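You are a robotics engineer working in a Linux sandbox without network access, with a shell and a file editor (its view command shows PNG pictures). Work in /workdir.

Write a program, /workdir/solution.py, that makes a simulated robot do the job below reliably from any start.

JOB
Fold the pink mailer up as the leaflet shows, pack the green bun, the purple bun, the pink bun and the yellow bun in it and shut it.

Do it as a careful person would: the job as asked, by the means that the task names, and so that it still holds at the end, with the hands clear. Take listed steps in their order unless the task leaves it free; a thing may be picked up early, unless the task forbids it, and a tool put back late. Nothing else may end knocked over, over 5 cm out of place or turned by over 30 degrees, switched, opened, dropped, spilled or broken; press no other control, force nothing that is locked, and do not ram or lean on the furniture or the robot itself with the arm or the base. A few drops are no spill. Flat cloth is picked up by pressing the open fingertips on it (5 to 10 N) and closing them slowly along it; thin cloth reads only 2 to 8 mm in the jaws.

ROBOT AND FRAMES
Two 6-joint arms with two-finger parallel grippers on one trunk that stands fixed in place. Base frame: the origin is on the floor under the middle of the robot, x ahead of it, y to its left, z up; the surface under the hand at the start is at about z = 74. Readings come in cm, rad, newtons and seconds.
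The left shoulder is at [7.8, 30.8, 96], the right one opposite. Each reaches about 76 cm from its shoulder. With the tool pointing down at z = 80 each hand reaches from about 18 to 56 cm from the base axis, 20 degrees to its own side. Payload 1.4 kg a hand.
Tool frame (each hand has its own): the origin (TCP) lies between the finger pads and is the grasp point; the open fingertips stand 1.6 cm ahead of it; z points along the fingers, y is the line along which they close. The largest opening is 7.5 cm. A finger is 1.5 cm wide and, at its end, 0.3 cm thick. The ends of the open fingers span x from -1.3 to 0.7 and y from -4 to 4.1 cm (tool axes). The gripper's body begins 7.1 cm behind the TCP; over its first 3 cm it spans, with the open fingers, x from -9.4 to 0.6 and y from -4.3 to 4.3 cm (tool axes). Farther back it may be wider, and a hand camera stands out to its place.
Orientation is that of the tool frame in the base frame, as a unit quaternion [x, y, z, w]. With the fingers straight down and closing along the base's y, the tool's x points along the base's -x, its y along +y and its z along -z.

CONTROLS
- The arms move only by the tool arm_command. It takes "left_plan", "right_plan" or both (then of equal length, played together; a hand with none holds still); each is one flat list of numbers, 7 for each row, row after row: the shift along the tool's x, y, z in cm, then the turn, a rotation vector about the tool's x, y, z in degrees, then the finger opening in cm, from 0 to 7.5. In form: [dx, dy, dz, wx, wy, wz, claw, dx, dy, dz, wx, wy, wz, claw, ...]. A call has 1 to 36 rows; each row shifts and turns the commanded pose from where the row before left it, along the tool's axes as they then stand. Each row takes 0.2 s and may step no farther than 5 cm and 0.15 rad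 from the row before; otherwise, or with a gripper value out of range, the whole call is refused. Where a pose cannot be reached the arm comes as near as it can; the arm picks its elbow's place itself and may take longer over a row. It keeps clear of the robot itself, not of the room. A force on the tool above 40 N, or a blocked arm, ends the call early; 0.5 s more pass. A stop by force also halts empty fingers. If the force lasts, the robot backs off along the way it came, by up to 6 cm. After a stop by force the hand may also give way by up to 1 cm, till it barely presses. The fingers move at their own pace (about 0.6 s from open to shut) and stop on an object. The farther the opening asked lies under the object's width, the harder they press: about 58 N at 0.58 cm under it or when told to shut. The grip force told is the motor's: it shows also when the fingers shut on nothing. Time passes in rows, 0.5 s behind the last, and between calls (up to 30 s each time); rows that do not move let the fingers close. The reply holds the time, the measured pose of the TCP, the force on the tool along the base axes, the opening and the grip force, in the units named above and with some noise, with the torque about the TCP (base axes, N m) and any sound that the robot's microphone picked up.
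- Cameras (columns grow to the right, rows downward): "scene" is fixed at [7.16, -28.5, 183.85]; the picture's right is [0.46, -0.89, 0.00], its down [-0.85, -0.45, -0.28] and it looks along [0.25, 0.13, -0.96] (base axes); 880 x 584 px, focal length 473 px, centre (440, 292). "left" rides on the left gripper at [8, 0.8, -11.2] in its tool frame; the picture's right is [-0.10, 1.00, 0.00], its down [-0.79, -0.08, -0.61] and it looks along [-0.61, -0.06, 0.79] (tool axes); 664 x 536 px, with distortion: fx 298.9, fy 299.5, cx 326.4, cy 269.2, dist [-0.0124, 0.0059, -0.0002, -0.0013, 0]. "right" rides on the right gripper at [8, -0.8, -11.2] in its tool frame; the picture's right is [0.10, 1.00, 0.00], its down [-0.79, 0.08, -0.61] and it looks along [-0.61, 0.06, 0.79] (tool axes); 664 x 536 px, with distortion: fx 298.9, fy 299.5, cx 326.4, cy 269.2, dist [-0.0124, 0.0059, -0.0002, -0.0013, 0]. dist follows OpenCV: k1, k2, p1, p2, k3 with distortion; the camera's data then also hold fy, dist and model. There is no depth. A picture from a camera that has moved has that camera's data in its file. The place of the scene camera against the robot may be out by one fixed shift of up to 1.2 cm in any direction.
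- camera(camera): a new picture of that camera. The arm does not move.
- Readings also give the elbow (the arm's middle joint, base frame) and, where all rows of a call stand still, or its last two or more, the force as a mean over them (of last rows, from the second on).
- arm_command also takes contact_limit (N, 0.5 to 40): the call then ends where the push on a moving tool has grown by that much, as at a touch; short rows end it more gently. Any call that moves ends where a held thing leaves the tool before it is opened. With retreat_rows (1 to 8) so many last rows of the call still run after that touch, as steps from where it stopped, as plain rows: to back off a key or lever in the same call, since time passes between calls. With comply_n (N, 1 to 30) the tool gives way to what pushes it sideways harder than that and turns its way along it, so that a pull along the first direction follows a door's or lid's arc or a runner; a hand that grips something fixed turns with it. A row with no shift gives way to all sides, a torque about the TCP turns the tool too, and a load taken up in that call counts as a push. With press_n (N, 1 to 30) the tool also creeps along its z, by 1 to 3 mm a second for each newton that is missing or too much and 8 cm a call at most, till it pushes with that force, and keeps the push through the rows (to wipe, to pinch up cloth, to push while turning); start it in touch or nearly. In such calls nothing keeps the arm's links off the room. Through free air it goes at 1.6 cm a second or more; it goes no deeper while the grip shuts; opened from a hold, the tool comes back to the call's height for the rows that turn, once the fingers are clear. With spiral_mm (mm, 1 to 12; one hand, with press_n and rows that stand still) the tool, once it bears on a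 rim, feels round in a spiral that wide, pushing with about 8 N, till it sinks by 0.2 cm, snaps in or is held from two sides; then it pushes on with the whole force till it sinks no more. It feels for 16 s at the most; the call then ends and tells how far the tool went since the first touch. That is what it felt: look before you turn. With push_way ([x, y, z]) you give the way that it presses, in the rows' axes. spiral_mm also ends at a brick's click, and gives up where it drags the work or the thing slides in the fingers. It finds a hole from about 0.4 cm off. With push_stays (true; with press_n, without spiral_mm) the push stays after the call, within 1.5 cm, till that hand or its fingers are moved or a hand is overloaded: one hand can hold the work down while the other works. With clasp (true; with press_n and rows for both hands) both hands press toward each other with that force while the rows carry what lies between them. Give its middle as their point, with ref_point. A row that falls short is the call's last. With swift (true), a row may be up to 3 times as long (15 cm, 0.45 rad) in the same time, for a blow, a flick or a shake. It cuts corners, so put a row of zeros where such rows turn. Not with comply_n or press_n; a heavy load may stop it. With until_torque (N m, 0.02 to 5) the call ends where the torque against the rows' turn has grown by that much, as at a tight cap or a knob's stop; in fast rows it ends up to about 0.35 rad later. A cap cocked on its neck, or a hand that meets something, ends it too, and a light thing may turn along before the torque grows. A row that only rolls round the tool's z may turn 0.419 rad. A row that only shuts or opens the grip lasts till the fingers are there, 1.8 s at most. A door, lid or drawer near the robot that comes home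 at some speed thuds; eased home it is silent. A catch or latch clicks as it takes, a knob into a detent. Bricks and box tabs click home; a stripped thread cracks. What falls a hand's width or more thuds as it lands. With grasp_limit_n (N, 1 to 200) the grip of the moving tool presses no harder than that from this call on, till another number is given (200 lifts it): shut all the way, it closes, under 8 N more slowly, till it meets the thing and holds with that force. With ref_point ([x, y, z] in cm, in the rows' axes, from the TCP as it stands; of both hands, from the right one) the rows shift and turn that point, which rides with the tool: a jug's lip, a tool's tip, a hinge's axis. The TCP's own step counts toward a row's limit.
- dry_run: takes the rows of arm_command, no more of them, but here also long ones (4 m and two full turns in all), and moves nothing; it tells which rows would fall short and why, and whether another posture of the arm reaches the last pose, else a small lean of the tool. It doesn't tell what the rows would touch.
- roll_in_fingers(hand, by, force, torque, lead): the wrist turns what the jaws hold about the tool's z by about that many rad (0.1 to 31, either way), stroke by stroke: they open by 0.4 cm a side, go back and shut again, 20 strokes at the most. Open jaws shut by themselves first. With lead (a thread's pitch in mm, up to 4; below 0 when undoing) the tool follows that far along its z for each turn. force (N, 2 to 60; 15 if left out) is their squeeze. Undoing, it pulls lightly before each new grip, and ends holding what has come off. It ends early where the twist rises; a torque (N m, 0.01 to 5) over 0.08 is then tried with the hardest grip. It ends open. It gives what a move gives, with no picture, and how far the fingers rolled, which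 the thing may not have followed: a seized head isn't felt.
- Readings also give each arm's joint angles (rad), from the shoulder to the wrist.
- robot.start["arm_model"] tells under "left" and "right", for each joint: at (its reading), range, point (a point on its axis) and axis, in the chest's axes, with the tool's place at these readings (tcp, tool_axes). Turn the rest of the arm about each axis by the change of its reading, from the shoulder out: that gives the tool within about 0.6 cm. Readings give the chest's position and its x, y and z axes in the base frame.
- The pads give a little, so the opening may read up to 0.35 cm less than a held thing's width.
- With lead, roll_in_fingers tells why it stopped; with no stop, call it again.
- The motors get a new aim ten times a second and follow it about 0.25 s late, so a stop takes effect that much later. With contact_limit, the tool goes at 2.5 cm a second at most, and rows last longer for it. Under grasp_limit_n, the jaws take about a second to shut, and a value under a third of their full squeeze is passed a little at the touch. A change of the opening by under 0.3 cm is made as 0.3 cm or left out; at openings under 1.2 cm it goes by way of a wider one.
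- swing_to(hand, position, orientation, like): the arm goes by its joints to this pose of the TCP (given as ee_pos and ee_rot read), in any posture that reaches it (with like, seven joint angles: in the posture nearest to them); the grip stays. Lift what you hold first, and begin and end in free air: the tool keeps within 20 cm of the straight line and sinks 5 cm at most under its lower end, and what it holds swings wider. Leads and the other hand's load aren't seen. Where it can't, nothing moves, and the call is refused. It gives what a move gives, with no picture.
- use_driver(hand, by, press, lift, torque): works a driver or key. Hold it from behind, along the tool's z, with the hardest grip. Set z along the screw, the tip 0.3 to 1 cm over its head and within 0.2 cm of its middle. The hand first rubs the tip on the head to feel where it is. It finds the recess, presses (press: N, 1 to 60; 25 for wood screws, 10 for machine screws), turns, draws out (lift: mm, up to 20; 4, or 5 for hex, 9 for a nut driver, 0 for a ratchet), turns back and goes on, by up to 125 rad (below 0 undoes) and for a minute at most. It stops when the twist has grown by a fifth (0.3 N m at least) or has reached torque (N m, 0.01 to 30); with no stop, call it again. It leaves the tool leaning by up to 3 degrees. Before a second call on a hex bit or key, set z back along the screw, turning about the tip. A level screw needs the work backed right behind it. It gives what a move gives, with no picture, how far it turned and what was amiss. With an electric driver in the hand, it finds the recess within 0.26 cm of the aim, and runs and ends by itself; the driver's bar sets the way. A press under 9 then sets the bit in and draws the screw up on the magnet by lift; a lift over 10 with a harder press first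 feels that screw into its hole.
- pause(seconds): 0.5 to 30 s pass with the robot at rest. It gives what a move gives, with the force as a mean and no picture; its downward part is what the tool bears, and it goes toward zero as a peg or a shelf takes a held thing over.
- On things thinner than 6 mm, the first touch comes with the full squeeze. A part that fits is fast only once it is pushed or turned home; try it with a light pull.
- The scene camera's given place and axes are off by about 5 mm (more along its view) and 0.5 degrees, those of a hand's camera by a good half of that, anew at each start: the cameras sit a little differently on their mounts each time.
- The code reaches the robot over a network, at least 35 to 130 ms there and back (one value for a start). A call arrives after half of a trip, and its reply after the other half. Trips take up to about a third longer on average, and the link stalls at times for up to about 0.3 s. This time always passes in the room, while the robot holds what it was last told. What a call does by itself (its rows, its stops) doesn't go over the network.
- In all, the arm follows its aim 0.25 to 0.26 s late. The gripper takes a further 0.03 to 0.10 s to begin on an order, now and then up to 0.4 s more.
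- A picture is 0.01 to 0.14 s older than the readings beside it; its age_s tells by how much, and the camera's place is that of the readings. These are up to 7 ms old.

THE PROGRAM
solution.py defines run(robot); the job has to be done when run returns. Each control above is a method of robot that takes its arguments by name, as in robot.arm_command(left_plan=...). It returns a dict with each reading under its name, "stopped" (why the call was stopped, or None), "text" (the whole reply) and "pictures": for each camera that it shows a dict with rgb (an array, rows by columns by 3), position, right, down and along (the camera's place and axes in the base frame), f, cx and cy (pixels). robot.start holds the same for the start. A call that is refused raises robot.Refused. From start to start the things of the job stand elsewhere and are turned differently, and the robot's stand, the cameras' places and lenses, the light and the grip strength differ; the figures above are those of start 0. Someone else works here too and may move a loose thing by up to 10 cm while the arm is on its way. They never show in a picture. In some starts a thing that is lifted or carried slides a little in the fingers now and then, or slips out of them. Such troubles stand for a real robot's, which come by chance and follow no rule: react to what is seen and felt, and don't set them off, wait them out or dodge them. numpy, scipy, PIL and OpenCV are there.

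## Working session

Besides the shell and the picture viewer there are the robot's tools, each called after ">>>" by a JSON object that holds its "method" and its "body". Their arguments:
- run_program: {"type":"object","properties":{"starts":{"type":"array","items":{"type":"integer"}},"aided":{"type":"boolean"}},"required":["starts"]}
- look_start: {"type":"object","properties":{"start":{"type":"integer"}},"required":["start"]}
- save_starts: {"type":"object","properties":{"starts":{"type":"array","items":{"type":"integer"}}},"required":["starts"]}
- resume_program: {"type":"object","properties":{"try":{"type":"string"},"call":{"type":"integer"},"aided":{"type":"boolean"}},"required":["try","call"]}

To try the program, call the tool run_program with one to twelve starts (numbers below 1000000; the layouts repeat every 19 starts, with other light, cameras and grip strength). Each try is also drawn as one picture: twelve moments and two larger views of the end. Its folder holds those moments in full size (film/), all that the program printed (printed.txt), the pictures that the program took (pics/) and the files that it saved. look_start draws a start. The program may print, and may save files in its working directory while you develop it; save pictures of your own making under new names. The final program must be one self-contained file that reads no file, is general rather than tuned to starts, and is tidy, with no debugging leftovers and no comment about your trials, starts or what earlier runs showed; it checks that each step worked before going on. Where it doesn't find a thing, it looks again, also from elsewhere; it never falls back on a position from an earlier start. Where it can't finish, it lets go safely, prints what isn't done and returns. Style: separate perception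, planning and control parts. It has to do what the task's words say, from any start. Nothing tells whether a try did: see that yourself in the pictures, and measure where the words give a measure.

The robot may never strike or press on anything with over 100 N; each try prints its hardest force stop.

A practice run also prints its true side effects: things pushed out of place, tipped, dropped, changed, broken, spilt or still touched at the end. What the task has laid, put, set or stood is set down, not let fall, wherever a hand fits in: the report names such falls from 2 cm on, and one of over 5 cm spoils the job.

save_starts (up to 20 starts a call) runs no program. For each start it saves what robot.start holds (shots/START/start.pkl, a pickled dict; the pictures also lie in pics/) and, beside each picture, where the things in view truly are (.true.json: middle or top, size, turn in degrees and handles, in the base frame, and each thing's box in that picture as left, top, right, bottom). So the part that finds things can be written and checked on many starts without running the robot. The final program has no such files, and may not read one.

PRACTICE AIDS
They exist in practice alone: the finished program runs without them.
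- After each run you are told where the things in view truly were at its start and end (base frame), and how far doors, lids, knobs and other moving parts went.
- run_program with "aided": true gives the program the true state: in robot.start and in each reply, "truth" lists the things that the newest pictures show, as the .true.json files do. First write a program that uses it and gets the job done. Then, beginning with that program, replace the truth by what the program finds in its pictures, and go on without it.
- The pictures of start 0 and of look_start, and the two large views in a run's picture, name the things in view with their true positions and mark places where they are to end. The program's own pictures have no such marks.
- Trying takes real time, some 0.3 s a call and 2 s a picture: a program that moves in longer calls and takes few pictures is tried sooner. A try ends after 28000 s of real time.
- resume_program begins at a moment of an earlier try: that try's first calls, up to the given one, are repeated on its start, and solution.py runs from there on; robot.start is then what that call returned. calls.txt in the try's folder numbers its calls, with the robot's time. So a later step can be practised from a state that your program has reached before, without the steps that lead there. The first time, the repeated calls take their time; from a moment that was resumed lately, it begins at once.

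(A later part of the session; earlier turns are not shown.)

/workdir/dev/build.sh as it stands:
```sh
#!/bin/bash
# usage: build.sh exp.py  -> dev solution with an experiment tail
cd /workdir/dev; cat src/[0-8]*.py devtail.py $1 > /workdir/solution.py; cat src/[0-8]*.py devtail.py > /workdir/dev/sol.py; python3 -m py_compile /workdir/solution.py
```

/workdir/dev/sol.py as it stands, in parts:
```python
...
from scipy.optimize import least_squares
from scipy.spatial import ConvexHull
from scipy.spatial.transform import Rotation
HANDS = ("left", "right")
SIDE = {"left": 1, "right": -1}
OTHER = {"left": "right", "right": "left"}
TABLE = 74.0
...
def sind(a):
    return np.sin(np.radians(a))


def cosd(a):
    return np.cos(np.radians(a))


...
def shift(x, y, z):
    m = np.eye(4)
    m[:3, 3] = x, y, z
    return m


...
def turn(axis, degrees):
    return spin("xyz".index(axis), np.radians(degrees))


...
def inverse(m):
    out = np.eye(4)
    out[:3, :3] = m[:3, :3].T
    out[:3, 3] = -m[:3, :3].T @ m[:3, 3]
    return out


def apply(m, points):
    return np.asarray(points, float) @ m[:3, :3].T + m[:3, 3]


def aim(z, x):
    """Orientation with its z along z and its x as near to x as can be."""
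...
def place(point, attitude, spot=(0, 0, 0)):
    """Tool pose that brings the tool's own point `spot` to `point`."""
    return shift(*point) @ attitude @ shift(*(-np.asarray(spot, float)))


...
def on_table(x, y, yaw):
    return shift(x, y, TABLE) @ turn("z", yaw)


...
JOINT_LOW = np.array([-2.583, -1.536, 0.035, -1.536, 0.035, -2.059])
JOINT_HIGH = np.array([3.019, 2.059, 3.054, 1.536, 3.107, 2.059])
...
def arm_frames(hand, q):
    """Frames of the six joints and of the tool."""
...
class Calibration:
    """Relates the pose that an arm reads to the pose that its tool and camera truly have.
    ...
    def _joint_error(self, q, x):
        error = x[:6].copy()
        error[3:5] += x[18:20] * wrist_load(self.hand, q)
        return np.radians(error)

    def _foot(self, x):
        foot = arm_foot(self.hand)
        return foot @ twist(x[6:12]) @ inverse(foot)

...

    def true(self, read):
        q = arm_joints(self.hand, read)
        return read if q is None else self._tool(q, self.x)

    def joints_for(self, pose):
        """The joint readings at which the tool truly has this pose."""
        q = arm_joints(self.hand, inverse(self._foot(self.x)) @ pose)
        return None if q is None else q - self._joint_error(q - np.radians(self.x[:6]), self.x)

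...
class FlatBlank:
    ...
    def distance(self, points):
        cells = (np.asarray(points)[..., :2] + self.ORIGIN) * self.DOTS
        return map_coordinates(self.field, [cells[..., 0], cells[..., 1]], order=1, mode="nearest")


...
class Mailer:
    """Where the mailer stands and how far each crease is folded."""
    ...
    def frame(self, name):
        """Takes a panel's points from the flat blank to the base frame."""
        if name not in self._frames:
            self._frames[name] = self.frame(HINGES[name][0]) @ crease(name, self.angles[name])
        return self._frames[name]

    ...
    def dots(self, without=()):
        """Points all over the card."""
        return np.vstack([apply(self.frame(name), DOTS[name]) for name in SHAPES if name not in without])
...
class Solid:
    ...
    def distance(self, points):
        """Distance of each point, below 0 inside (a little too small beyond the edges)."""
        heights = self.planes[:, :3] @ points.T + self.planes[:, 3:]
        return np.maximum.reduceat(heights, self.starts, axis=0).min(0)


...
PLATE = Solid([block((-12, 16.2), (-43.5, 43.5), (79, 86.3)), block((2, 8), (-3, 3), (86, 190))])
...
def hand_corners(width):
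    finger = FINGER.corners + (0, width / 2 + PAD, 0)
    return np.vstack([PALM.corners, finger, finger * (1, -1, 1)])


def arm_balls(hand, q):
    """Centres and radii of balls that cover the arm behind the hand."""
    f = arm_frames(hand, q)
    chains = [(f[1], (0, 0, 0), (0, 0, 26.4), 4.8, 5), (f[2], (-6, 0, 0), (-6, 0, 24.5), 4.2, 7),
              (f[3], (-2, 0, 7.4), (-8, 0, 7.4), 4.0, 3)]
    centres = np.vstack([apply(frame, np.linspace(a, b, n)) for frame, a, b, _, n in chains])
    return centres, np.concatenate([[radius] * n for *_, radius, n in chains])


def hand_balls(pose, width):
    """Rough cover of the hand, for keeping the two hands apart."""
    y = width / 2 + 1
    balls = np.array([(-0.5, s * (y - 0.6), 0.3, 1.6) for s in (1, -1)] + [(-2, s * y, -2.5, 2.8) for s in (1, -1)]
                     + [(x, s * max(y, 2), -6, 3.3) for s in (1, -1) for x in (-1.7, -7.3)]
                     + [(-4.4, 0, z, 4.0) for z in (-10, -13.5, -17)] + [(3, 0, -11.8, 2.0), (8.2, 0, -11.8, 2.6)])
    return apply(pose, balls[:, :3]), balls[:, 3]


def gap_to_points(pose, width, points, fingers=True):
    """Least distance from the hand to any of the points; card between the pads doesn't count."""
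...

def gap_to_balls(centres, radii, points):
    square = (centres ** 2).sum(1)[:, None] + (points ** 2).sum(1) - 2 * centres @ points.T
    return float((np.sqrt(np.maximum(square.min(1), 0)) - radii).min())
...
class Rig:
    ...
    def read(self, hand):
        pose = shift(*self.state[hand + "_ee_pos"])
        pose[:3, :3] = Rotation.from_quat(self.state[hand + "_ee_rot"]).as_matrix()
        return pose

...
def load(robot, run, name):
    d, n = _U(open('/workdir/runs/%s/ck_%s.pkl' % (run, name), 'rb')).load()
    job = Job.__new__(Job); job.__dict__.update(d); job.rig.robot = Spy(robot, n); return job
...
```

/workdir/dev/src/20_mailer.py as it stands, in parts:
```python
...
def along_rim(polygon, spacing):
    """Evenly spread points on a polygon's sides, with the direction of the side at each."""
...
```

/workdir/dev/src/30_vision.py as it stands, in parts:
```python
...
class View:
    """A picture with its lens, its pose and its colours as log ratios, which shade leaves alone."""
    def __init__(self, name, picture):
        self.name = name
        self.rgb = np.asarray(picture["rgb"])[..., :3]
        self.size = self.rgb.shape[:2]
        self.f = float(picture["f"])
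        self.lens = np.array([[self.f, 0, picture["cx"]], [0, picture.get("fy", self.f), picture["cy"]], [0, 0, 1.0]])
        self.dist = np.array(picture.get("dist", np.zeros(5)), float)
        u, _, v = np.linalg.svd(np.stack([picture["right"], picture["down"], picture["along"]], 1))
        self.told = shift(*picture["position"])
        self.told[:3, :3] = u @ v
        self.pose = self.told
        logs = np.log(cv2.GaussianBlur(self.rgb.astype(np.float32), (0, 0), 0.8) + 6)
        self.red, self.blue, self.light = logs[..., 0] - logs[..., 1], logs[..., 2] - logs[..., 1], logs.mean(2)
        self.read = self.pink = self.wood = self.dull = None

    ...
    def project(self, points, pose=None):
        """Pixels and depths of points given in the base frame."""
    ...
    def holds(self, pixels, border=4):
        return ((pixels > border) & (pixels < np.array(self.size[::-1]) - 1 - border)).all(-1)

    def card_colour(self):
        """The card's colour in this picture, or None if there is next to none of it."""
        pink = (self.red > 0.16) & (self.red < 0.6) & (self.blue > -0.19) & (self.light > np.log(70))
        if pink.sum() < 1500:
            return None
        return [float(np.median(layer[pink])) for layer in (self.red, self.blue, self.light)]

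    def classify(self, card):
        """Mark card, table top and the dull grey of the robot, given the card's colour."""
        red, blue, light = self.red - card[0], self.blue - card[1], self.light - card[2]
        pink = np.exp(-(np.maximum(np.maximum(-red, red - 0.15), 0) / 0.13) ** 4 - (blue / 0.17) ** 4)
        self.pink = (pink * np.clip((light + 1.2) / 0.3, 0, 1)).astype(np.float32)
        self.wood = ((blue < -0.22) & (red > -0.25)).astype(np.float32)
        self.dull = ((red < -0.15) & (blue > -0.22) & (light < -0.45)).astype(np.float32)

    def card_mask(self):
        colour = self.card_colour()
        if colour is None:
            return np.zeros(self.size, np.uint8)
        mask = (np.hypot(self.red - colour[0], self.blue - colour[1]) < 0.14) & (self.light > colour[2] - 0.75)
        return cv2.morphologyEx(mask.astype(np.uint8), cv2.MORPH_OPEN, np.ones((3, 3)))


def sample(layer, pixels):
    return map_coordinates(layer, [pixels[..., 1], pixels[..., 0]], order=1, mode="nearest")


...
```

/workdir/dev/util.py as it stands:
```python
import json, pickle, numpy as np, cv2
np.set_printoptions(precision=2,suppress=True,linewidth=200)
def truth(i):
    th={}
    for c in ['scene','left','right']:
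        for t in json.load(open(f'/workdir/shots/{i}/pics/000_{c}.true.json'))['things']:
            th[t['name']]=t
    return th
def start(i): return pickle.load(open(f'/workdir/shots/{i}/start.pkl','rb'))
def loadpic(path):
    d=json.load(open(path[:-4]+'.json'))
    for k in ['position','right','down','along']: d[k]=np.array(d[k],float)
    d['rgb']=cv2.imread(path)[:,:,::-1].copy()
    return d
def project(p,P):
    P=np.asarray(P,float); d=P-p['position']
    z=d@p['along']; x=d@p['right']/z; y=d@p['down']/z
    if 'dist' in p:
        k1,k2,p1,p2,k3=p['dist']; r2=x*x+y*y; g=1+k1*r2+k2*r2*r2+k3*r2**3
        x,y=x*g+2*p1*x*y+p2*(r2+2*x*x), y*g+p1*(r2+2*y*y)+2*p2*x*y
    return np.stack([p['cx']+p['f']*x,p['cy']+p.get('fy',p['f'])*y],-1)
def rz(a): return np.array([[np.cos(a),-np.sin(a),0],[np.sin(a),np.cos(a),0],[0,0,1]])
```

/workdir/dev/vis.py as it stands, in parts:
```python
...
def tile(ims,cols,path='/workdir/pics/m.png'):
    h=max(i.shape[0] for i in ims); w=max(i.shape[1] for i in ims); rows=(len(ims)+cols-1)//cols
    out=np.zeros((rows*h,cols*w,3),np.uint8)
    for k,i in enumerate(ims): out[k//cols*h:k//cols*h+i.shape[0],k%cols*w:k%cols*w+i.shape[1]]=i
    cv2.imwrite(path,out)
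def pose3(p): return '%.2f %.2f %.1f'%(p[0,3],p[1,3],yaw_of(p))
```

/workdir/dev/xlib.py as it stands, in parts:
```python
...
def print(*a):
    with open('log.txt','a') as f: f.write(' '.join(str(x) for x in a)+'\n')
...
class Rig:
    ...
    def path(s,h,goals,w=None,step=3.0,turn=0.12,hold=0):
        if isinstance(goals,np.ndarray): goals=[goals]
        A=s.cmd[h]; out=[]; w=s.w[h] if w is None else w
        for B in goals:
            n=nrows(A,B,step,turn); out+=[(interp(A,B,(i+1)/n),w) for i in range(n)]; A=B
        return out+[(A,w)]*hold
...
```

View /workdir/pics/m.png

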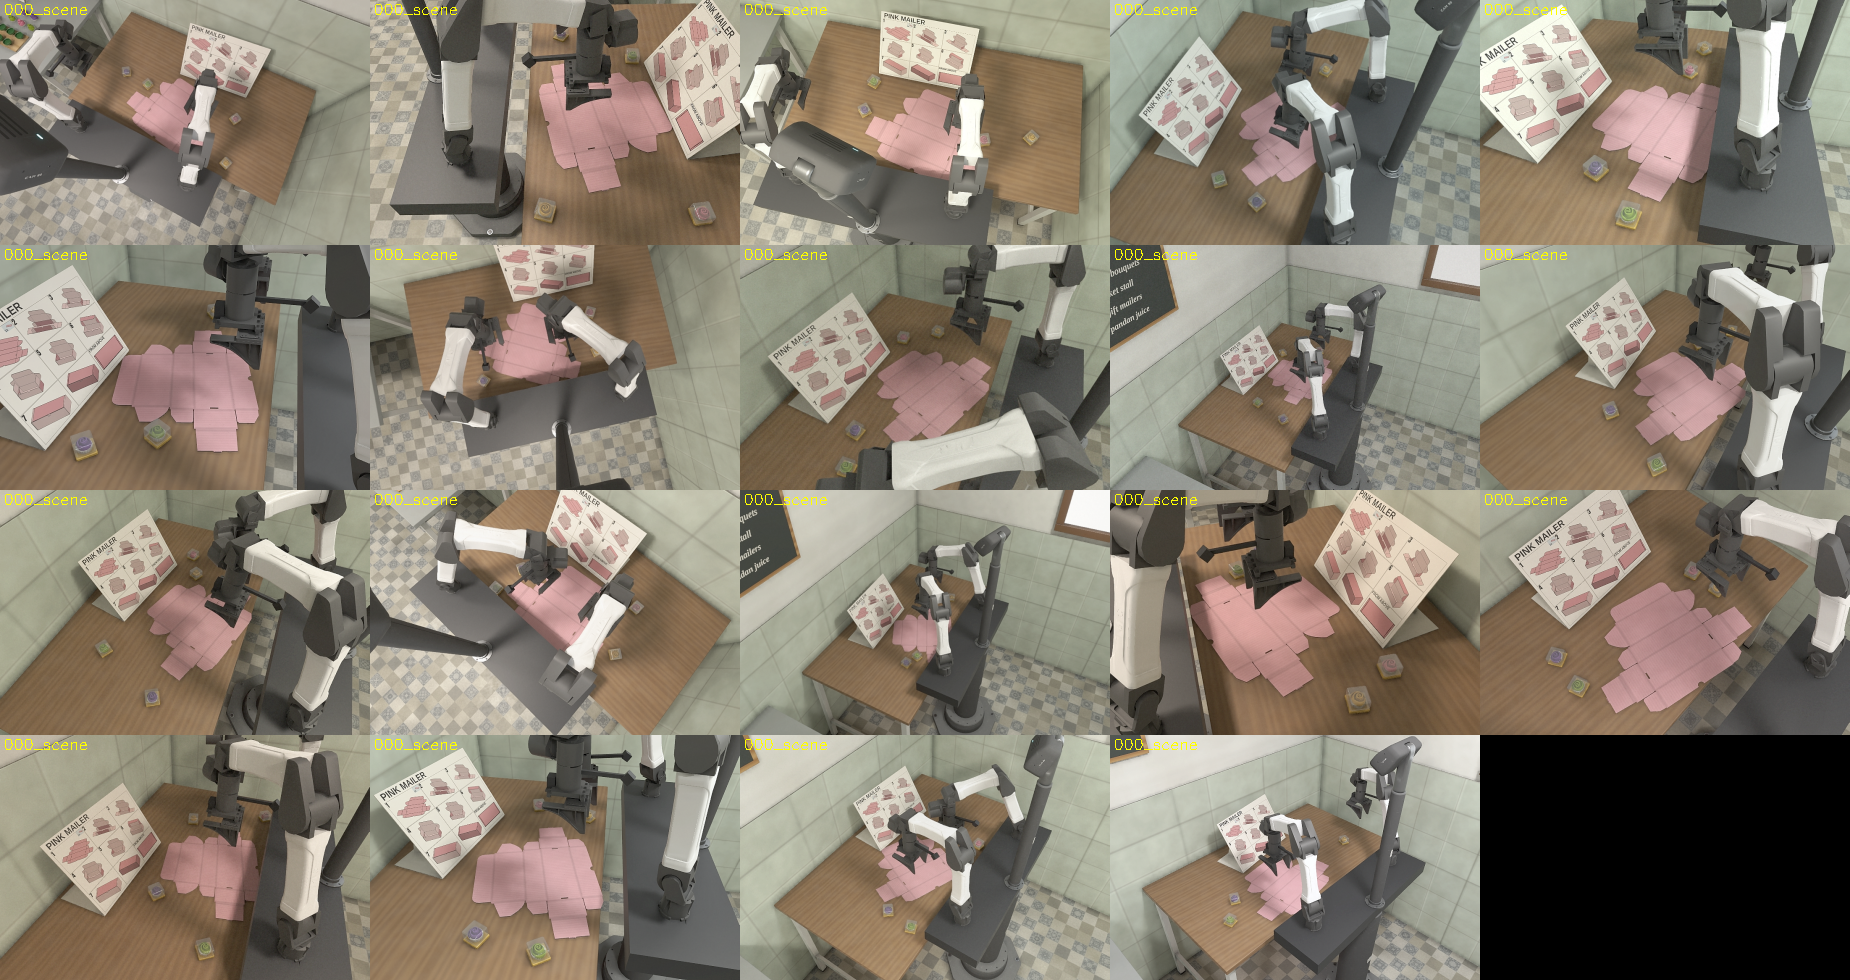

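```bash
cd /workdir/dev; cat > src/33_things.py <<'E'
LEAFLET_WIDTH, LEAFLET_HEIGHT, LEAFLET_LEAN = 42.0, 30.6, 29.5


def leaflet_points(flat):
    """Points (across, up) of the leaning leaflet, from the middle of its foot."""
    return apply(turn("y", LEAFLET_LEAN), np.c_[np.zeros(len(flat)), flat])


def find_leaflet(views):
    """Where the middle of the leaflet's foot stands: its white margin is to be brighter than what is round it."""
    corners = np.array([(-1, 0), (1, 0), (1, 2), (-1, 2)]) * (LEAFLET_WIDTH / 2, LEAFLET_HEIGHT / 2)
    rim, ways = along_rim(corners, 2.5)
    out = ways[:, ::-1] * (1, -1)
    best, steps = np.array([66.0, 0.0, 0.0]), [np.arange(-n, n + 1) for n in (9, 17, 4)]
    for size in (2.0, 0.8, 0.3):
        grid = best + np.stack(np.meshgrid(*steps), -1).reshape(-1, 3) * (size, size, 2.5 * size)
        poses = np.array([on_table(*g) for g in grid])
        score = np.zeros(len(grid))
        for view in views:
            paper = cv2.morphologyEx(view.paper, cv2.MORPH_CLOSE, np.ones((7, 7)))
            seen = []
            for sign in (-1, 1):
                points = np.einsum("kij,nj->kni", poses[:, :3, :3], leaflet_points(rim + sign * size * out))
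                pixels, depth = view.project(points + poses[:, None, :3, 3])
                seen.append((sample(paper, pixels), sample(view.wood, pixels), view.holds(pixels) & (depth > 5)))
            (inner, bare, known), (outer, table, known_too) = seen
            score += ((inner * (1 - outer) * (1 + table) - bare) * known * known_too).sum(1)
        best, steps = grid[score.argmax()], [np.arange(-3, 4)] * 3
    return on_table(*best), float(score.max())


def leaflet_dots(pose):
    """Points all over the leaflet and its prop."""
    across = np.linspace(-LEAFLET_WIDTH / 2, LEAFLET_WIDTH / 2, 25)
    face = leaflet_points(np.array([(y, h) for y in across for h in np.linspace(0.3, LEAFLET_HEIGHT, 18)]))
    ends = [(x, y, z) for y in across[[0, -1]] for x in np.arange(2, 17, 2) for z in np.arange(0.3, 1.7 * x, 2) if z < 18]
    return apply(pose, np.vstack([face, ends]))


def find_table_edge(views):
    """The least x at which the table top is seen."""
    xs, ys = np.arange(6, 40, 0.5), np.arange(-55, 55, 1.0)
    ground = np.stack(np.meshgrid(xs, ys, [TABLE], indexing="ij"), -1)[:, :, 0]
    most = np.zeros(len(xs))
    for view in views:
        pixels, depth = view.project(ground)
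        most = np.maximum(most, ((sample(view.wood, pixels) > 0.5) & view.holds(pixels) & (depth > 5)).sum(1))
    return float(xs[np.argmax(most > 12)])


E
python3 - <<'E'
p='src/30_vision.py'; s=open(p).read()
s=s.replace("self.read = self.pink = self.wood = self.dull = None","self.read = self.pink = self.wood = self.dull = self.paper = None")
s=s.replace('''
    def card_mask(self):''','''        self.paper = ((red < -0.17) & (blue > -0.22) & (light > -0.1)).astype(np.float32)

    def card_mask(self):''')
open(p,'w').write(s)
E
./build.sh e9.py; cat > /tmp/t3.py <<'E'
import sys; sys.path.insert(0,'/workdir/dev')
from vis import *
from util import start,truth
ims=[]; out={}
for i in range(19):
    v=View('scene',start(i)['pictures']['scene']); v.classify(v.card_colour()); t0=time.time()
    L,sc=find_leaflet([v]); e=find_table_edge([v]); m=truth(i)['pink mailer']; b=(*m['centre'][:2],(m['yaw']+180)%180-90)
    print(i,b,'leaflet',pose3(L),round(sc),'edge',e,'%.2f'%(time.time()-t0), np.round(v.card_colour(),2)); out[i]=(b,L,e)
    im=v.rgb[...,::-1].copy(); im[v.wood>0]//=2; im[v.paper>0,0]=255; im[v.paper>0,2]//=2
    for p in v.project(np.vstack([leaflet_dots(L)[::3],[(e,y,74) for y in range(-55,55,2)]]))[0]: cv2.circle(im,tuple(int(x) for x in p),2,(0,0,255),-1)
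    ims.append(cv2.resize(im,None,fx=.42,fy=.42,interpolation=cv2.INTER_AREA))
tile(ims,5); pickle.dump(out,open('/workdir/dev/layouts.pkl','wb'))
E
python3 /tmp/t3.py
```

```text
0 (30.4, -4.3, -9.0) leaflet 64.80 -17.00 6.2 36 edge 18.5 0.25 [0.34 0.   4.96]
1 (39.0, -9.2, 11.0) leaflet 68.80 -2.70 6.2 50 edge 23.5 0.22 [ 0.35 -0.03  4.95]
2 (31.2, -12.6, -12.0) leaflet 64.00 -5.40 -1.0 62 edge 20.5 0.23 [ 0.31 -0.06  5.08]
3 (30.4, -7.5, -30.0) leaflet 65.60 -5.70 1.5 53 edge 18.5 0.23 [0.26 0.02 4.86]
4 (24.9, 6.2, -14.0) leaflet 59.30 4.90 -8.5 48 edge 17.0 0.22 [ 0.26 -0.    5.12]
5 (39.1, -12.3, 14.0) leaflet 70.30 0.70 -5.0 44 edge 22.5 0.23 [0.31 0.02 4.89]
6 (31.1, 8.2, -28.0) leaflet 63.40 -11.70 0.2 30 edge 18.0 0.21 [ 0.34 -0.02  4.98]
7 (38.2, -9.4, -22.0) leaflet 69.50 -3.40 -4.2 50 edge 21.0 0.22 [ 0.32 -0.04  4.76]
8 (36.2, -21.6, -2.0) leaflet 64.80 -9.10 -4.2 40 edge 18.0 0.21 [0.3  0.01 4.79]
9 (34.2, 0.5, -18.0) leaflet 67.30 -7.00 10.8 41 edge 20.5 0.22 [ 0.3 -0.   4.9]
10 (41.0, 1.7, -16.0) leaflet 71.30 -8.30 -9.2 43 edge 25.5 0.21 [ 0.34 -0.05  4.82]
11 (27.1, -10.7, 4.0) leaflet 56.80 2.50 0.8 46 edge 17.0 0.22 [ 0.33 -0.02  5.02]
12 (29.2, -5.6, 27.0) leaflet 57.70 3.50 2.0 39 edge 11.5 0.21 [ 0.31 -0.02  4.84]
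13 (31.5, 1.4, 16.0) leaflet 62.30 2.60 4.2 54 edge 17.0 0.22 [ 0.37 -0.06  4.93]
14 (38.9, -10.8, -15.0) leaflet 72.80 -13.40 2.8 57 edge 26.0 0.22 [0.34 0.   4.88]
15 (28.3, -6.1, 13.0) leaflet 63.40 10.30 -1.5 39 edge 16.5 0.22 [ 0.37 -0.06  4.83]
16 (36.0, 8.3, 17.0) leaflet 69.10 -3.10 -10.8 55 edge 23.0 0.21 [0.29 0.   4.99]
17 (38.4, 9.4, -24.0) leaflet 64.00 -11.70 -3.7 41 edge 15.0 0.21 [ 0.3  -0.01  5.04]
18 (36.3, 8.7, 8.0) leaflet 70.00 0.90 10.8 25 edge 21.5 0.21 [0.3  0.03 5.11]
```

View /workdir/pics/m.png

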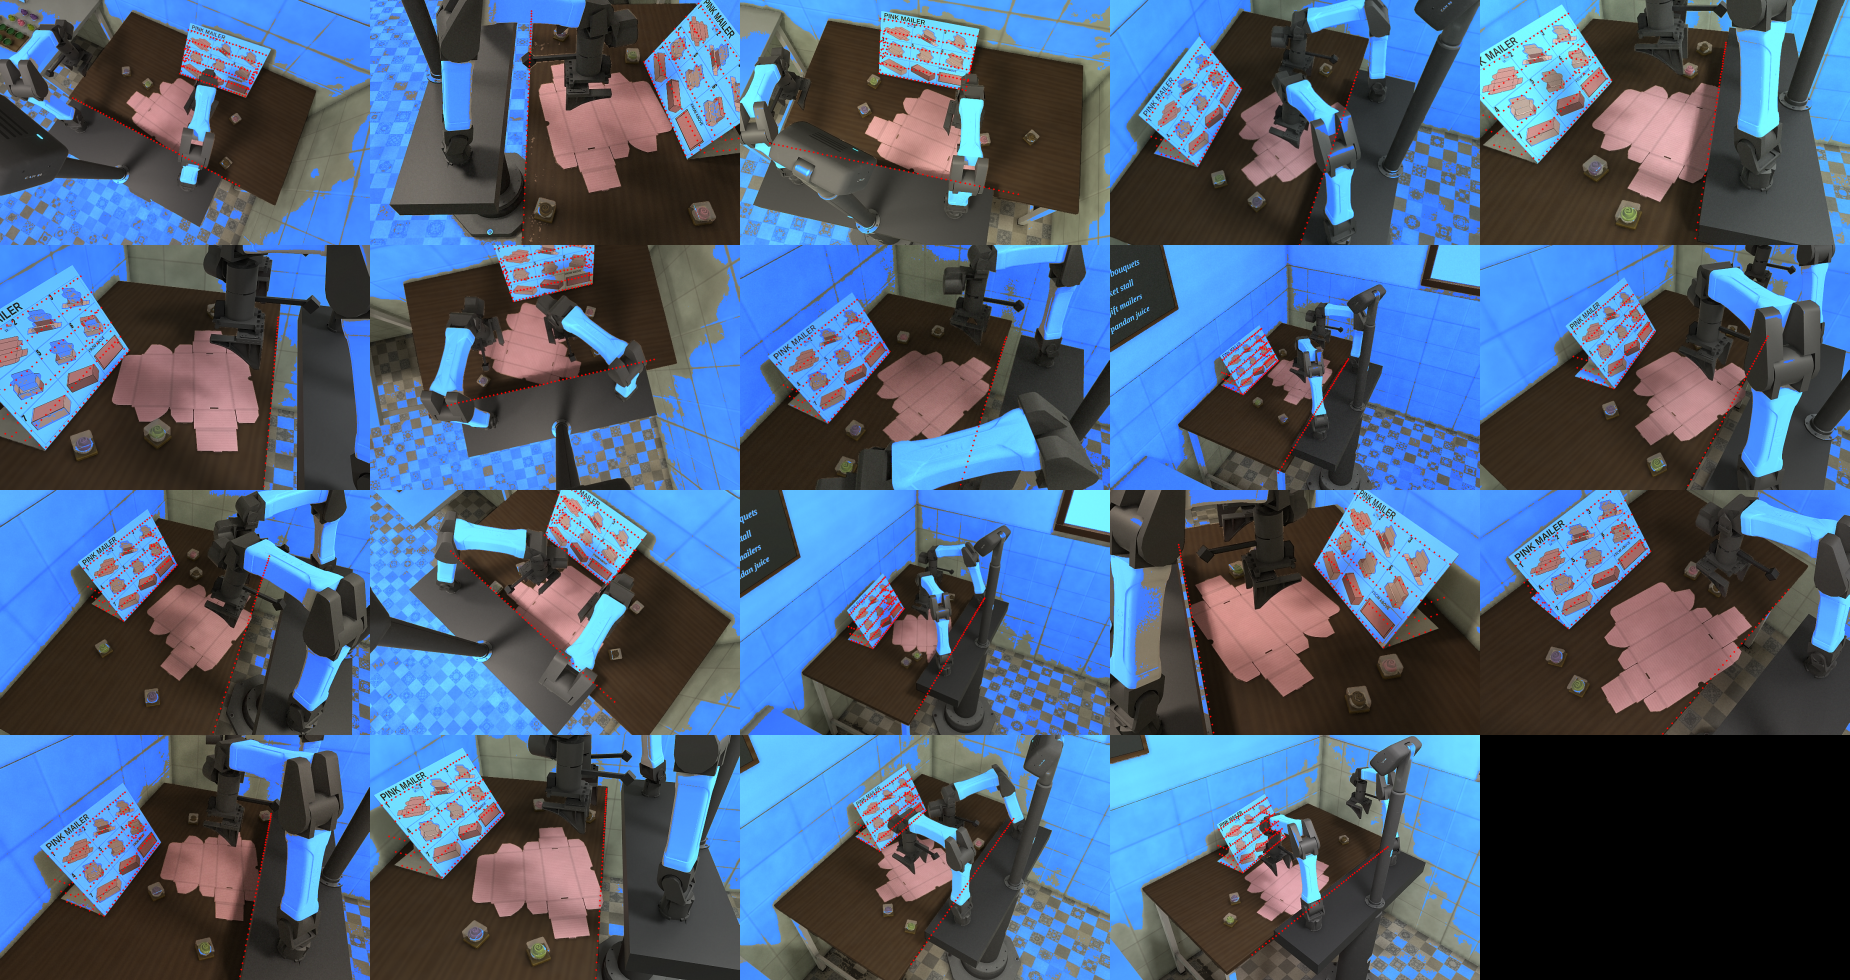

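```bash
cd /workdir/dev; python3 - <<'E'
p='src/10_arm.py'; s=open(p).read()
s=s.replace('''    def true(self, read):''','''    def frames(self, q):
        """The true frames of the joints and the tool at these readings."""
        return self._foot(self.x) @ np.array(arm_frames(self.hand, q + self._joint_error(q, self.x)))

    def true(self, read):''')
open(p,'w').write(s)
p='src/35_room.py'; s=open(p).read()
i=s.index('def arm_balls'); j=s.index('def hand_balls')
s=s[:i]+'''def arm_balls(frames):
    """Centres and radii of balls that cover the arm behind the hand."""
    chains = [(1, (0, 0, 0), (0, 0, 26.4), 4.8, 5), (2, (-6, 0, 0), (-6, 0, 24.5), 4.2, 7), (3, (-2, 0, 7.4), (-8, 0, 7.4), 4.0, 3)]
    centres = np.vstack([apply(frames[i], np.linspace(a, b, n)) for i, a, b, _, n in chains])
    return centres, np.concatenate([[radius] * n for *_, radius, n in chains])


'''+s[j:]
i=s.index('def gap_to_balls')
s=s[:i]+'''def gap_to_balls(centres, radii, points, sizes=0.0):
    square = (centres ** 2).sum(1)[:, None] + (points ** 2).sum(1) - 2 * centres @ points.T
    if np.isscalar(sizes):
        return float((np.sqrt(np.maximum(square.min(1), 0)) - radii).min()) - sizes
    return float((np.sqrt(np.maximum(square, 0)) - radii[:, None] - sizes).min())


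def whole_arm_balls(frames, width):
    return tuple(np.concatenate(pair) for pair in zip(arm_balls(frames), hand_balls(frames[-1], width)))


def joint_margin(q):
    return -90.0 if q is None else float(np.degrees(np.minimum(q - JOINT_LOW, JOINT_HIGH - q).min()))


class Room:
    """What one arm has to keep clear of: the table, the robot's own stand and other arm, and things given as points."""
    SAFE = 2.5

    def __init__(self, cal, points, other_arm=None, load=0.0):
        self.cal, self.points, self.other_arm, self.load = cal, points, other_arm, load

    def gaps(self, q, width):
        frames = self.cal.frames(q)
        pose = frames[-1]
        centres, radii = whole_arm_balls(frames, width)
        corners = apply(pose, hand_corners(width))
        gaps = {"table": min(corners[:, 2].min(), (centres[:15, 2] - radii[:15]).min(), pose[2, 3] - 0.6 * self.load) - TABLE,
                "stand": min(PLATE.distance(corners).min(), (PLATE.distance(centres[5:]) - radii[5:]).min()) - 0.5,
                "hand": gap_to_points(pose, width, self.points),
                "arm": gap_to_balls(centres[:15], radii[:15], self.points)}
        if self.load:
            gaps["load"] = gap_to_balls(pose[None, :3, 3], self.load, self.points)
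        if self.other_arm is not None:
            gaps["other arm"] = gap_to_balls(centres, radii, *self.other_arm) - 1.0
        return gaps

    def gap(self, q, width):
        return min(self.gaps(q, width).values())

    def _free(self, a, b, width, ends):
        """The postures and their gaps along a straight joint-space line, or None if it isn't free."""
        span = float(np.abs(b - a) @ (45, 45, 35, 25, 20, 12)) + 1e-9
        way, s = [], 0.0
        while True:
            q = a + (b - a) * s
            gap = self.gap(q, width)
            need = min([self.SAFE] + [g - 0.2 + 4 * np.linalg.norm(q - end) for end, g in ends])
            if gap < need:
                return None
            way.append((q, gap))
            if s == 1.0:
                return way
            s = min(1.0, s + float(np.clip(1.5 * gap, 1.0, 4.0)) / span)

    def _detours(self, q):
        pose = self.cal.frames(q)[-1]
        inward = np.r_[0.4 * ((30, 32 * SIDE[self.cal.hand]) - pose[:2, 3]), 14]
        tried = [shift(0, 0, up) @ pose @ shift(0, 0, -back) for up, back in ((5, 0), (11, 0), (20, 0), (0, 5), (0, 10), (8, 8))]
        tried += [shift(*inward) @ pose, shift(-7, 0, 8) @ pose, shift(0, 8 * SIDE[self.cal.hand], 7) @ pose]
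        return [self.cal.joints_for(p) for p in tried]

    def route(self, begin, end, width):
        """Postures, each with its gap, along a free way between two postures; None if none is found."""
        ends = [(q, self.gap(q, width)) for q in (begin, end)]
        direct = self._free(begin, end, width, ends)
        if direct is not None:
            return direct
        hand, random = self.cal.hand, np.random.default_rng(0)
        nodes = self._detours(begin) + self._detours(end) + self._detours((begin + end) / 2)
        nodes += [self.cal.joints_for(place((x, y * SIDE[hand], 104), aim((0.4, 0, -1), (-1, 0, 0)))) for x, y in ((30, 42), (34, 22))]
        edges = {}
        for _ in range(4):
            nodes = [q for q in nodes if joint_margin(q) > 4 and self.gap(q, width) > 1.0]
            points = np.array([begin, end] + nodes)
            lengths = np.linalg.norm(points[:, None] - points, axis=2) + 0.05
            while True:
                for (i, j), way in edges.items():
                    lengths[i, j] *= way is not None
                before = dijkstra(lengths, indices=0, return_predecessors=True)[1]
                path = [1]
                while path[-1] > 0:
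                    path.append(before[path[-1]])
                if path[-1] < 0:
                    break
                steps = list(zip(path[:0:-1], path[-2::-1]))
                for i, j in sorted(steps, key=lambda step: step[1] != 1):
                    if (i, j) not in edges:
                        edges[i, j] = self._free(points[i], points[j], width, ends)
                    if edges[i, j] is None:
                        break
                else:
                    return [stop for step in steps for stop in edges[step]]
            nodes += [q + random.normal(0, 0.3, 6) for q in (begin, end, (begin + end) / 2) for _ in range(8)]
        return None


'''
open(p,'w').write(s)
p='src/00_geometry.py'; s=open(p).read()
s=s.replace("from scipy.spatial import ConvexHull","from scipy.sparse.csgraph import dijkstra\nfrom scipy.spatial import ConvexHull")
open(p,'w').write(s)
E
./build.sh e9.py; cat > fz.py <<'E'
import sys; sys.path.insert(0,'/workdir/dev')
from sol import *
import itertools
LAY=pickle.load(open('/workdir/dev/layouts.pkl','rb'))
CAL={h:Calibration(h,np.eye(4)) for h in HANDS}
for c in CAL.values(): c.x[:]=0
NEAR=leaflet_dots(on_table(57,2,0))
def face(m,name,pt,ang,flip):
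    z=np.array([cosd(ang),sind(ang),0]); return m.frame(name)@place((pt[0],pt[1],0.15),aim(z,np.cross((0,0,flip),z)))
def ear_grasp(m,side,wall,psi,R=9.4,Y=15.7):
    s=SIDE[side]; e=1 if wall=='back' else -1
    z=np.array([-e*sind(psi),-s*cosd(psi),0]); return m.frame(side+' '+wall+' ear')@place((e*R,s*Y,0.15),aim(z,(-e,0,0)))
def ev(h,m,pose,w=0.0,other=None,leaf=NEAR,held=True):
    q=CAL[h].joints_for(pose)
    if q is None: return {'j':-9,'jn':0}
    d=m.dots()
    if held: d=d[(apply(inverse(pose),d)[:,2]<-0.5)]
    ob=None if other is None or CAL[OTHER[h]].joints_for(other[0]) is None else whole_arm_balls(CAL[OTHER[h]].frames(CAL[OTHER[h]].joints_for(other[0])),other[1])
    g=Room(CAL[h],np.vstack([d,leaf]),ob).gaps(q,w); mj=np.degrees(np.minimum(q-JOINT_LOW,JOINT_HIGH-q))
    g['j']=mj.min()/10; g['jn']=mj.argmin()+1
    md=m.dots(); g['cardplate']=PLATE.distance(md).min(); L=apply(inverse(on_table(57,2,0)@turn('y',LEAFLET_LEAN)),md); g['cardleaf']=(-L[:,0]).min() if leaf is NEAR else 9
    return g
def worst(es):
    o={}
    for e in es:
        for k,v in e.items():
            if k!='jn' and v<o.get(k,99):
                o[k]=v
                if k=='j': o['jn']=e['jn']
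    return o
def score(o): return min(v+(0.5 if k=='hand' else 0) for k,v in o.items() if k!='jn')
def fmt(o): return ' '.join('%s %.1f'%(k+(str(o['jn']) if k=='j' else ''),v) for k,v in o.items() if k!='jn' and v<2.9)
def best(tag,gen,*params,top=3):
    res=[]
    for p in itertools.product(*params):
        o=worst([ev(*a) for a in gen(*p)]); res.append((score(o),p,fmt(o)))
    res.sort(key=lambda r:-r[0])
    for r in res[:top]: print(tag,'%.1f'%r[0],r[1],r[2])
def tipped(pose,a):
    h=shift(5.15,0,0); return pose@h@turn('y',a)@inverse(h)
E
cat > /tmp/t4.py <<'E'
import sys; sys.path.insert(0,'/workdir/dev')
from fz import *
t0=time.time()
for psi in (25,32,40):
    def gen(x,y,yaw):
        m=Mailer(tipped(on_table(x,y,yaw),24),{'back':48,'left back ear':40}); a=ear_grasp(m,'left','back',10,8.6); b=ear_grasp(m,'right','front',psi)
        yield 'left',m,a,0,(b,3)
        yield 'right',m,b,3
        yield 'right',m,b@shift(0,0,-4),3
    best('tip psi%d'%psi,gen,(30,32,34,36),(-10,-5,0,5,10),(-10,0,10,20,30),top=2)
    for th in (45,70,95,120,140):
        def gen(x,y,yaw):
            m=Mailer(on_table(x,y,yaw),{'back':48,'front':th}); yield 'right',m,ear_grasp(m,'right','front',psi)
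        best(' front %d'%th,gen,(36,40),(0,6,12),(-20,-10,0,10,20),top=2)
print(time.time()-t0)
E
python3 /tmp/t4.py
```

```text
tip psi25 -0.8 (36, 10, 20) table 1.9 stand 1.7 hand 1.7 j4 0.0 cardleaf -0.8
tip psi25 -0.8 (34, 10, 20) table 1.9 stand -0.4 hand 1.7 j4 -0.8 cardleaf 1.0
 front 45 -1.1 (36, 6, 10) table -1.1 stand -1.1 hand 2.4 j4 0.7
 front 45 -1.1 (40, 6, 10) table -1.1 hand 2.4 j3 2.1
 front 70 -0.3 (36, 0, -10) table -0.3 stand -0.0 hand 2.3 j3 -0.1
 front 70 -0.3 (40, 12, -10) table -0.3 stand 0.8 hand 2.3 j4 1.1
 front 95 0.2 (36, 12, 10) table 0.2 hand 2.4 j5 2.5
 front 95 0.2 (36, 12, 20) table 0.2 hand 2.4 j5 2.3
 front 120 -0.7 (40, 0, 10) table -0.7 hand 2.1 j4 0.5
 front 120 -0.7 (36, 12, -20) table -0.7 stand 2.2 hand 2.1 j4 2.0
 front 140 -1.2 (36, 0, 10) table -1.2 hand 0.9 j4 -0.9
 front 140 -1.2 (36, 12, 0) table -1.2 hand 0.9 j5 1.4
tip psi32 -0.8 (36, 10, 20) table 1.9 stand -0.6 hand 1.7 j4 -0.8 cardleaf -0.8
tip psi32 -1.2 (32, -10, 30) table -0.2 stand -1.0 hand 1.7 j6 -1.2 cardplate -0.0 cardleaf 2.9
 front 45 0.2 (40, 12, 10) table 0.2 stand 1.5 j4 1.1
 front 45 0.2 (36, 0, 10) table 0.2 stand 1.4 j3 1.0
 front 70 1.5 (36, 12, 20) table 1.5 hand 2.9
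 front 70 1.5 (36, 12, 0) table 1.5 hand 2.9 j3 1.8
 front 95 2.1 (36, 6, 10) table 2.1 hand 2.6
 front 95 2.1 (36, 12, -10) table 2.1 hand 2.6 j3 2.5
 front 120 1.0 (36, 6, 0) table 1.0 hand 2.3 j5 2.5
 front 120 1.0 (36, 0, 0) table 1.0 hand 2.3 j5 2.8
 front 140 -0.0 (36, 0, -20) table -0.0 hand 1.1 j5 1.8
 front 140 -0.0 (36, 0, -10) table -0.0 hand 1.1 j5 2.2
tip psi40 0.5 (34, 10, 30) table 1.9 stand 1.0 hand 1.7 j6 0.5 cardplate 1.6 cardleaf 1.1
tip psi40 -0.6 (36, 10, 30) table 1.9 hand 1.7 j6 0.4 cardleaf -0.6
 front 45 1.7 (36, 12, 20) table 1.7 stand 1.8 j3 2.1
 front 45 1.7 (40, 6, 20) table 1.7 j6 1.9
 front 70 2.5 (36, 12, 20) table 2.5
 front 70 2.5 (40, 12, 20) table 2.5
 front 95 2.8 (36, 6, 0) table 2.8
 front 95 2.8 (36, 12, 10) table 2.8
 front 120 2.3 (40, 0, -20) table 2.3 hand 2.6
 front 120 2.3 (40, 0, 0) table 2.3 hand 2.6
 front 140 1.3 (40, 6, -10) table 1.3 hand 0.9 arm 1.8 j5 2.4
 front 140 1.3 (36, 0, -20) table 1.3 hand 0.9 arm 1.4 j5 2.3
1.3234493732452393
```

```bash
cd /workdir/dev; cat > /tmp/t4.py <<'E'
import sys; sys.path.insert(0,'/workdir/dev')
from fz import *
t0=time.time()
for rest,tip in ((48,24),(56,32)):
  for psi in (38,):
   for a in (0,20,35):
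    def gen(x,y,yaw):
        m=Mailer(tipped(on_table(x,y,yaw),tip),{'back':rest,'left back ear':35,'right front ear':a}); A=ear_grasp(m,'left','back',10,8.6); b=ear_grasp(m,'right','front',psi)
        yield 'left',m,A,0,(b,3)
        yield 'right',m,b,3
        yield 'right',m,b@shift(0,0,-3.5),3
    best('tip %d psi%d a%d'%(tip,psi,a),gen,(30,32,34),(-10,-5,0,5,10),(-10,0,10,20,30),top=3)
for psi in (0,10,20):
  for th,a in ((0,48),(45,45),(70,40),(85,35),(95,10)):
    def gen(x,y,yaw):
        m=Mailer(on_table(x,y,yaw),{'back':th,'left back ear':a}); yield 'left',m,ear_grasp(m,'left','back',psi,8.6),0,None,np.zeros((1,3))
    best('lift psi %d th %d'%(psi,th),gen,(34,),(0,10),(0,15,30),top=1)
for psi in (35,40):
  for th in (48,70,95,120,140):
    def gen(x,y,yaw):
        m=Mailer(on_table(x,y,yaw),{'back':th,'front':84}); yield 'right',m,ear_grasp(m,'right','back',psi)
    best(' back psi %d %d'%(psi,th),gen,(36,38),(0,6),(-20,-10,0),top=2)
print(time.time()-t0)
E
python3 /tmp/t4.py
```

```text
tip 24 psi38 a0 0.4 (34, 10, 30) table 1.7 stand 1.0 hand 1.5 j6 0.4 cardplate 1.6 cardleaf 1.1
tip 24 psi38 a0 -1.0 (32, 10, 30) table 1.7 stand -1.0 hand 1.5 j6 0.5 cardplate -0.0 cardleaf 2.9
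tip 24 psi38 a0 -1.7 (34, 5, 20) table 1.7 stand -1.7 hand 1.5 j4 -1.4 cardleaf 1.0
tip 24 psi38 a20 0.0 (32, 10, 20) table 1.7 stand 0.9 hand 1.5 j6 0.0 cardplate 1.7 cardleaf 2.7
tip 24 psi38 a20 -0.2 (34, 10, 20) table 1.7 hand 1.5 j6 -0.2 cardleaf 1.0
tip 24 psi38 a20 -1.1 (30, 10, 20) table 1.7 stand -1.1 hand 1.5 j3 0.0 cardplate -0.3
tip 24 psi38 a35 -0.5 (34, 10, 10) table 1.7 stand -0.5 hand 1.5 j6 0.6 cardleaf 1.5
tip 24 psi38 a35 -0.6 (34, 5, 10) table 1.7 stand -0.5 hand 1.5 j6 -0.6 cardleaf 1.5
tip 24 psi38 a35 -0.9 (30, 10, 20) table 1.7 stand -0.5 hand 1.5 j6 -0.9 cardplate -0.3
tip 32 psi38 a0 0.7 (34, 10, 20) table 1.7 stand 1.7 hand 0.9 j3 0.7 cardleaf 1.0
tip 32 psi38 a0 0.6 (34, 5, 20) table 1.7 stand 2.7 hand 0.9 j6 0.6 cardleaf 1.0
tip 32 psi38 a0 0.3 (32, 5, 20) table 1.7 stand 1.2 hand 0.9 j3 0.3 cardplate 2.7 cardleaf 2.7
tip 32 psi38 a20 0.5 (34, 10, 10) table 1.7 stand 0.5 hand 0.9 j3 0.6 cardleaf 1.4
tip 32 psi38 a20 0.4 (34, 5, 10) table 1.7 stand 0.5 hand 0.9 j6 0.4 cardleaf 1.4
tip 32 psi38 a20 0.3 (30, 10, 20) table 1.7 stand 0.5 hand 0.9 j6 0.3 cardplate 0.7
tip 32 psi38 a35 0.5 (34, 10, 10) table 1.7 stand 1.4 hand 0.9 j6 0.5 cardleaf 1.4
tip 32 psi38 a35 -0.6 (32, 10, 10) table 1.7 stand -0.6 hand 0.9 j6 0.8
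tip 32 psi38 a35 -0.6 (32, 5, 10) table 1.7 stand -0.6 hand 0.9 j6 -0.5
lift psi 0 th 0 1.0 (34, 10, 15) table 1.0
lift psi 0 th 45 2.1 (34, 0, 0) table 2.1 hand 1.6
lift psi 0 th 70 -3.3 (34, 10, 0) table -3.3 hand -0.3 j4 1.4
lift psi 0 th 85 -5.9 (34, 10, 0) table -5.9 stand 0.9 hand -0.3 j4 -2.3
lift psi 0 th 95 -6.9 (34, 0, 0) table -6.9 hand 0.6 j4 -3.5
lift psi 10 th 0 0.9 (34, 10, 15) table 0.9 hand 2.2
lift psi 10 th 45 2.6 (34, 10, 0) table 2.6 hand 2.1
lift psi 10 th 70 -0.8 (34, 10, 15) table -0.8 stand 1.7 hand -0.5 j3 0.8
lift psi 10 th 85 -3.5 (34, 0, 0) table -3.5 stand 1.5 hand -0.4 j4 -1.0
lift psi 10 th 95 -4.7 (34, 0, 0) table -4.7 hand 0.7 j5 1.1
lift psi 20 th 0 0.8 (34, 0, 30) table 0.8 hand 0.8
lift psi 20 th 45 1.1 (34, 0, 0) table 2.5 hand 0.6
lift psi 20 th 70 0.9 (34, 0, 0) table 1.8 hand 0.4 j3 2.7
lift psi 20 th 85 -1.0 (34, 10, 15) table -1.0 stand 1.5 hand -0.5 j3 0.5
lift psi 20 th 95 -2.2 (34, 0, 0) table -2.2 hand -0.5 j5 2.1
 back psi 35 48 1.0 (36, 0, -10) table 1.0 hand 0.5 j4 2.1
 back psi 35 48 1.0 (36, 6, -20) table 1.0 hand 0.5 j5 2.3
 back psi 35 70 1.0 (38, 6, -20) table 2.2 hand 0.5
 back psi 35 70 1.0 (38, 0, -10) table 2.2 hand 0.5
 back psi 35 95 1.0 (38, 0, -20) table 2.9 hand 0.5 j3 2.7
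 back psi 35 95 1.0 (36, 0, -10) table 2.9 hand 0.5
 back psi 35 120 1.0 (36, 0, -10) table 1.7 hand 0.5 j3 1.5
 back psi 35 120 1.0 (36, 6, -20) table 1.7 stand 2.0 hand 0.5 j3 1.1
 back psi 35 140 0.5 (38, 0, 0) table 0.5 stand 2.9 hand 0.0 j4 1.2
 back psi 35 140 0.5 (38, 6, 0) table 0.5 stand 2.8 hand 0.0 j4 0.6
 back psi 40 48 0.5 (36, 0, -20) table 1.9 hand -0.0 j5 2.8
 back psi 40 48 0.5 (36, 6, -10) table 1.9 hand -0.0 arm 2.6 j5 2.8
 back psi 40 70 0.5 (36, 0, -20) table 2.5 hand -0.0
 back psi 40 70 0.5 (36, 0, -10) table 2.5 hand -0.0
 back psi 40 95 0.5 (36, 0, -20) table 2.8 hand -0.0 j3 2.4
 back psi 40 95 0.5 (38, 0, 0) table 2.8 hand -0.0
 back psi 40 120 0.5 (36, 0, -20) table 2.3 stand 2.6 hand -0.0 j3 0.6
 back psi 40 120 0.5 (38, 0, 0) table 2.3 hand -0.0
 back psi 40 140 0.3 (38, 0, 0) table 1.3 stand 2.2 hand -0.2 j4 1.1
 back psi 40 140 0.3 (38, 6, 0) table 1.3 stand 2.3 hand -0.2 j4 0.8
1.5433566570281982
```

```bash
cd /workdir/dev; cat > /tmp/t4.py <<'E'
import sys; sys.path.insert(0,'/workdir/dev')
from fz import *
t0=time.time()
for rest,tip in ((42,14),(42,20)):
  for psi,Y in ((40,15.7),(50,15.7),(50,11),(60,11),(60,5),(70,5)):
   for th in (25,35):
    def gen(x,y,yaw):
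        m=Mailer(tipped(on_table(x,y,yaw),tip),{'back':rest,'left back ear':35,'front':th}); A=ear_grasp(m,'left','back',20,8.6); b=ear_grasp(m,'right','front',psi,9.4,Y)
        yield 'left',m,A,0,(b,3)
        yield 'right',m,b,3
        yield 'right',m,b@shift(0,0,-3.5),3
    best('tip %d psi%d Y%d th%d'%(tip,psi,Y,th),gen,(32,34),(-5,0,5,10),(0,10,20),top=1)
for psi,Y in ((40,15.7),(50,15.7),(50,11),(60,11),(60,5),(70,5)):
    def gen(x,y,yaw):
      for th in (120,140):
        m=Mailer(on_table(x,y,yaw),{'back':42,'front':th}); yield 'right',m,ear_grasp(m,'right','front',psi,9.4,Y)
    best(' front140 %d %d'%(psi,Y),gen,(32,36),(0,6,12),(-20,-10,0),top=2)
print(time.time()-t0)
E
python3 /tmp/t4.py
```

```text
tip 14 psi40 Y15 th25 0.7 (34, 5, 20) table 1.9 stand 2.4 hand 0.2 j6 0.7 cardleaf 2.2
tip 14 psi40 Y15 th35 0.7 (34, 10, 20) table 1.9 hand 0.2 j3 1.5 cardleaf 2.2
tip 14 psi50 Y15 th25 0.3 (34, 10, 20) table 1.9 stand 0.9 hand 0.2 j3 0.3 cardleaf 2.2
tip 14 psi50 Y15 th35 0.7 (34, 10, 20) table 1.9 hand 0.2 j3 1.2 cardleaf 2.2
tip 14 psi50 Y11 th25 -0.2 (34, 5, 20) table 1.9 stand -0.2 hand 0.2 j3 -0.1 cardleaf 2.2
tip 14 psi50 Y11 th35 0.7 (34, 10, 20) table 1.9 stand 1.6 hand 0.2 j3 1.3 cardleaf 2.2
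tip 14 psi60 Y11 th25 -1.1 (34, 0, 20) table 1.9 stand -1.1 hand 0.2 j3 -0.7 cardleaf 2.2
tip 14 psi60 Y11 th35 0.7 (34, 10, 20) table 1.9 stand 1.0 hand 0.2 j3 1.5 cardleaf 2.2
tip 14 psi60 Y5 th25 -2.6 (34, 0, 20) table 1.9 stand -2.6 hand 0.2 j3 -0.4 cardleaf 2.2
tip 14 psi60 Y5 th35 -1.1 (34, 10, 20) table 1.9 stand -1.1 hand 0.2 j3 2.3 cardleaf 2.2
tip 14 psi70 Y5 th25 -3.0 (34, 5, 20) table 1.9 stand -3.0 hand 0.2 j3 1.1 cardleaf 2.2
tip 14 psi70 Y5 th35 -1.5 (34, 0, 20) table 1.9 stand -1.5 hand 0.2 j3 0.9 cardleaf 2.2
tip 20 psi40 Y15 th25 0.7 (32, 5, 20) table 1.7 stand 1.8 hand 0.2 j3 0.9 cardplate 2.6 cardleaf 2.1
tip 20 psi40 Y15 th35 0.7 (32, 5, 20) table 1.7 hand 0.2 j6 1.0 cardleaf 2.1
tip 20 psi50 Y15 th25 0.5 (32, 10, 20) table 1.7 stand 0.9 hand 0.2 j3 0.5 cardplate 2.6 cardleaf 2.1
tip 20 psi50 Y15 th35 0.7 (32, 5, 20) table 1.7 stand 2.7 hand 0.2 j3 1.4 cardleaf 2.1
tip 20 psi50 Y11 th25 0.4 (34, 5, 20) table 1.7 stand 1.3 hand 0.2 j3 0.5 cardleaf 0.4
tip 20 psi50 Y11 th35 0.7 (32, 5, 20) table 1.7 stand 1.1 hand 0.2 j3 1.2 cardleaf 2.1
tip 20 psi60 Y11 th25 0.4 (34, 5, 20) table 1.7 stand 0.6 hand 0.2 j3 0.5 cardleaf 0.4
tip 20 psi60 Y11 th35 0.4 (32, 5, 20) table 1.7 stand 0.4 hand 0.2 j3 1.3 cardleaf 2.1
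tip 20 psi60 Y5 th25 -1.4 (34, 5, 20) table 1.7 stand -1.4 hand 0.2 j3 1.1 cardleaf 0.4
tip 20 psi60 Y5 th35 0.3 (34, -5, 20) table 1.7 stand 0.3 hand 0.2 j3 0.9 cardleaf 0.4
tip 20 psi70 Y5 th25 -1.8 (34, -5, 20) table 1.7 stand -1.8 hand 0.2 j3 -0.1 cardleaf 0.4
tip 20 psi70 Y5 th35 -0.1 (34, 0, 20) table 1.7 stand -0.1 hand 0.2 j3 1.8 cardleaf 0.4
 front140 40 15 1.3 (32, 12, -10) table 1.3 hand 1.2 arm 1.4 j5 2.3
 front140 40 15 1.3 (32, 0, -10) table 1.3 hand 1.2 arm 2.8 j5 2.7
 front140 50 15 1.5 (32, 12, -20) table 1.5 stand 1.5 hand 1.5 arm 1.6 j5 2.9
 front140 50 15 1.1 (32, 0, 0) table 1.5 hand 1.5 arm 1.1 j4 1.5
 front140 50 11 1.5 (32, 12, -20) table 1.5 hand 1.7 arm 1.8
 front140 50 11 1.0 (36, 12, -20) table 1.5 hand 1.7 arm 1.0
 front140 60 11 0.1 (32, 12, -20) table 1.4 hand 1.8 arm 0.1
 front140 60 11 -0.7 (36, 12, -20) table 1.4 hand 1.8 arm -0.7
 front140 60 5 1.0 (32, 12, -20) table 1.4 hand 1.9 arm 1.0
 front140 60 5 0.3 (36, 12, -20) table 1.4 hand 1.9 arm 0.3
 front140 70 5 -0.5 (32, 12, -20) table 1.4 hand 1.9 arm -0.5
 front140 70 5 -1.2 (36, 12, -20) table 1.4 hand 1.9 arm -1.2 j4 2.6
1.9218125343322754
```

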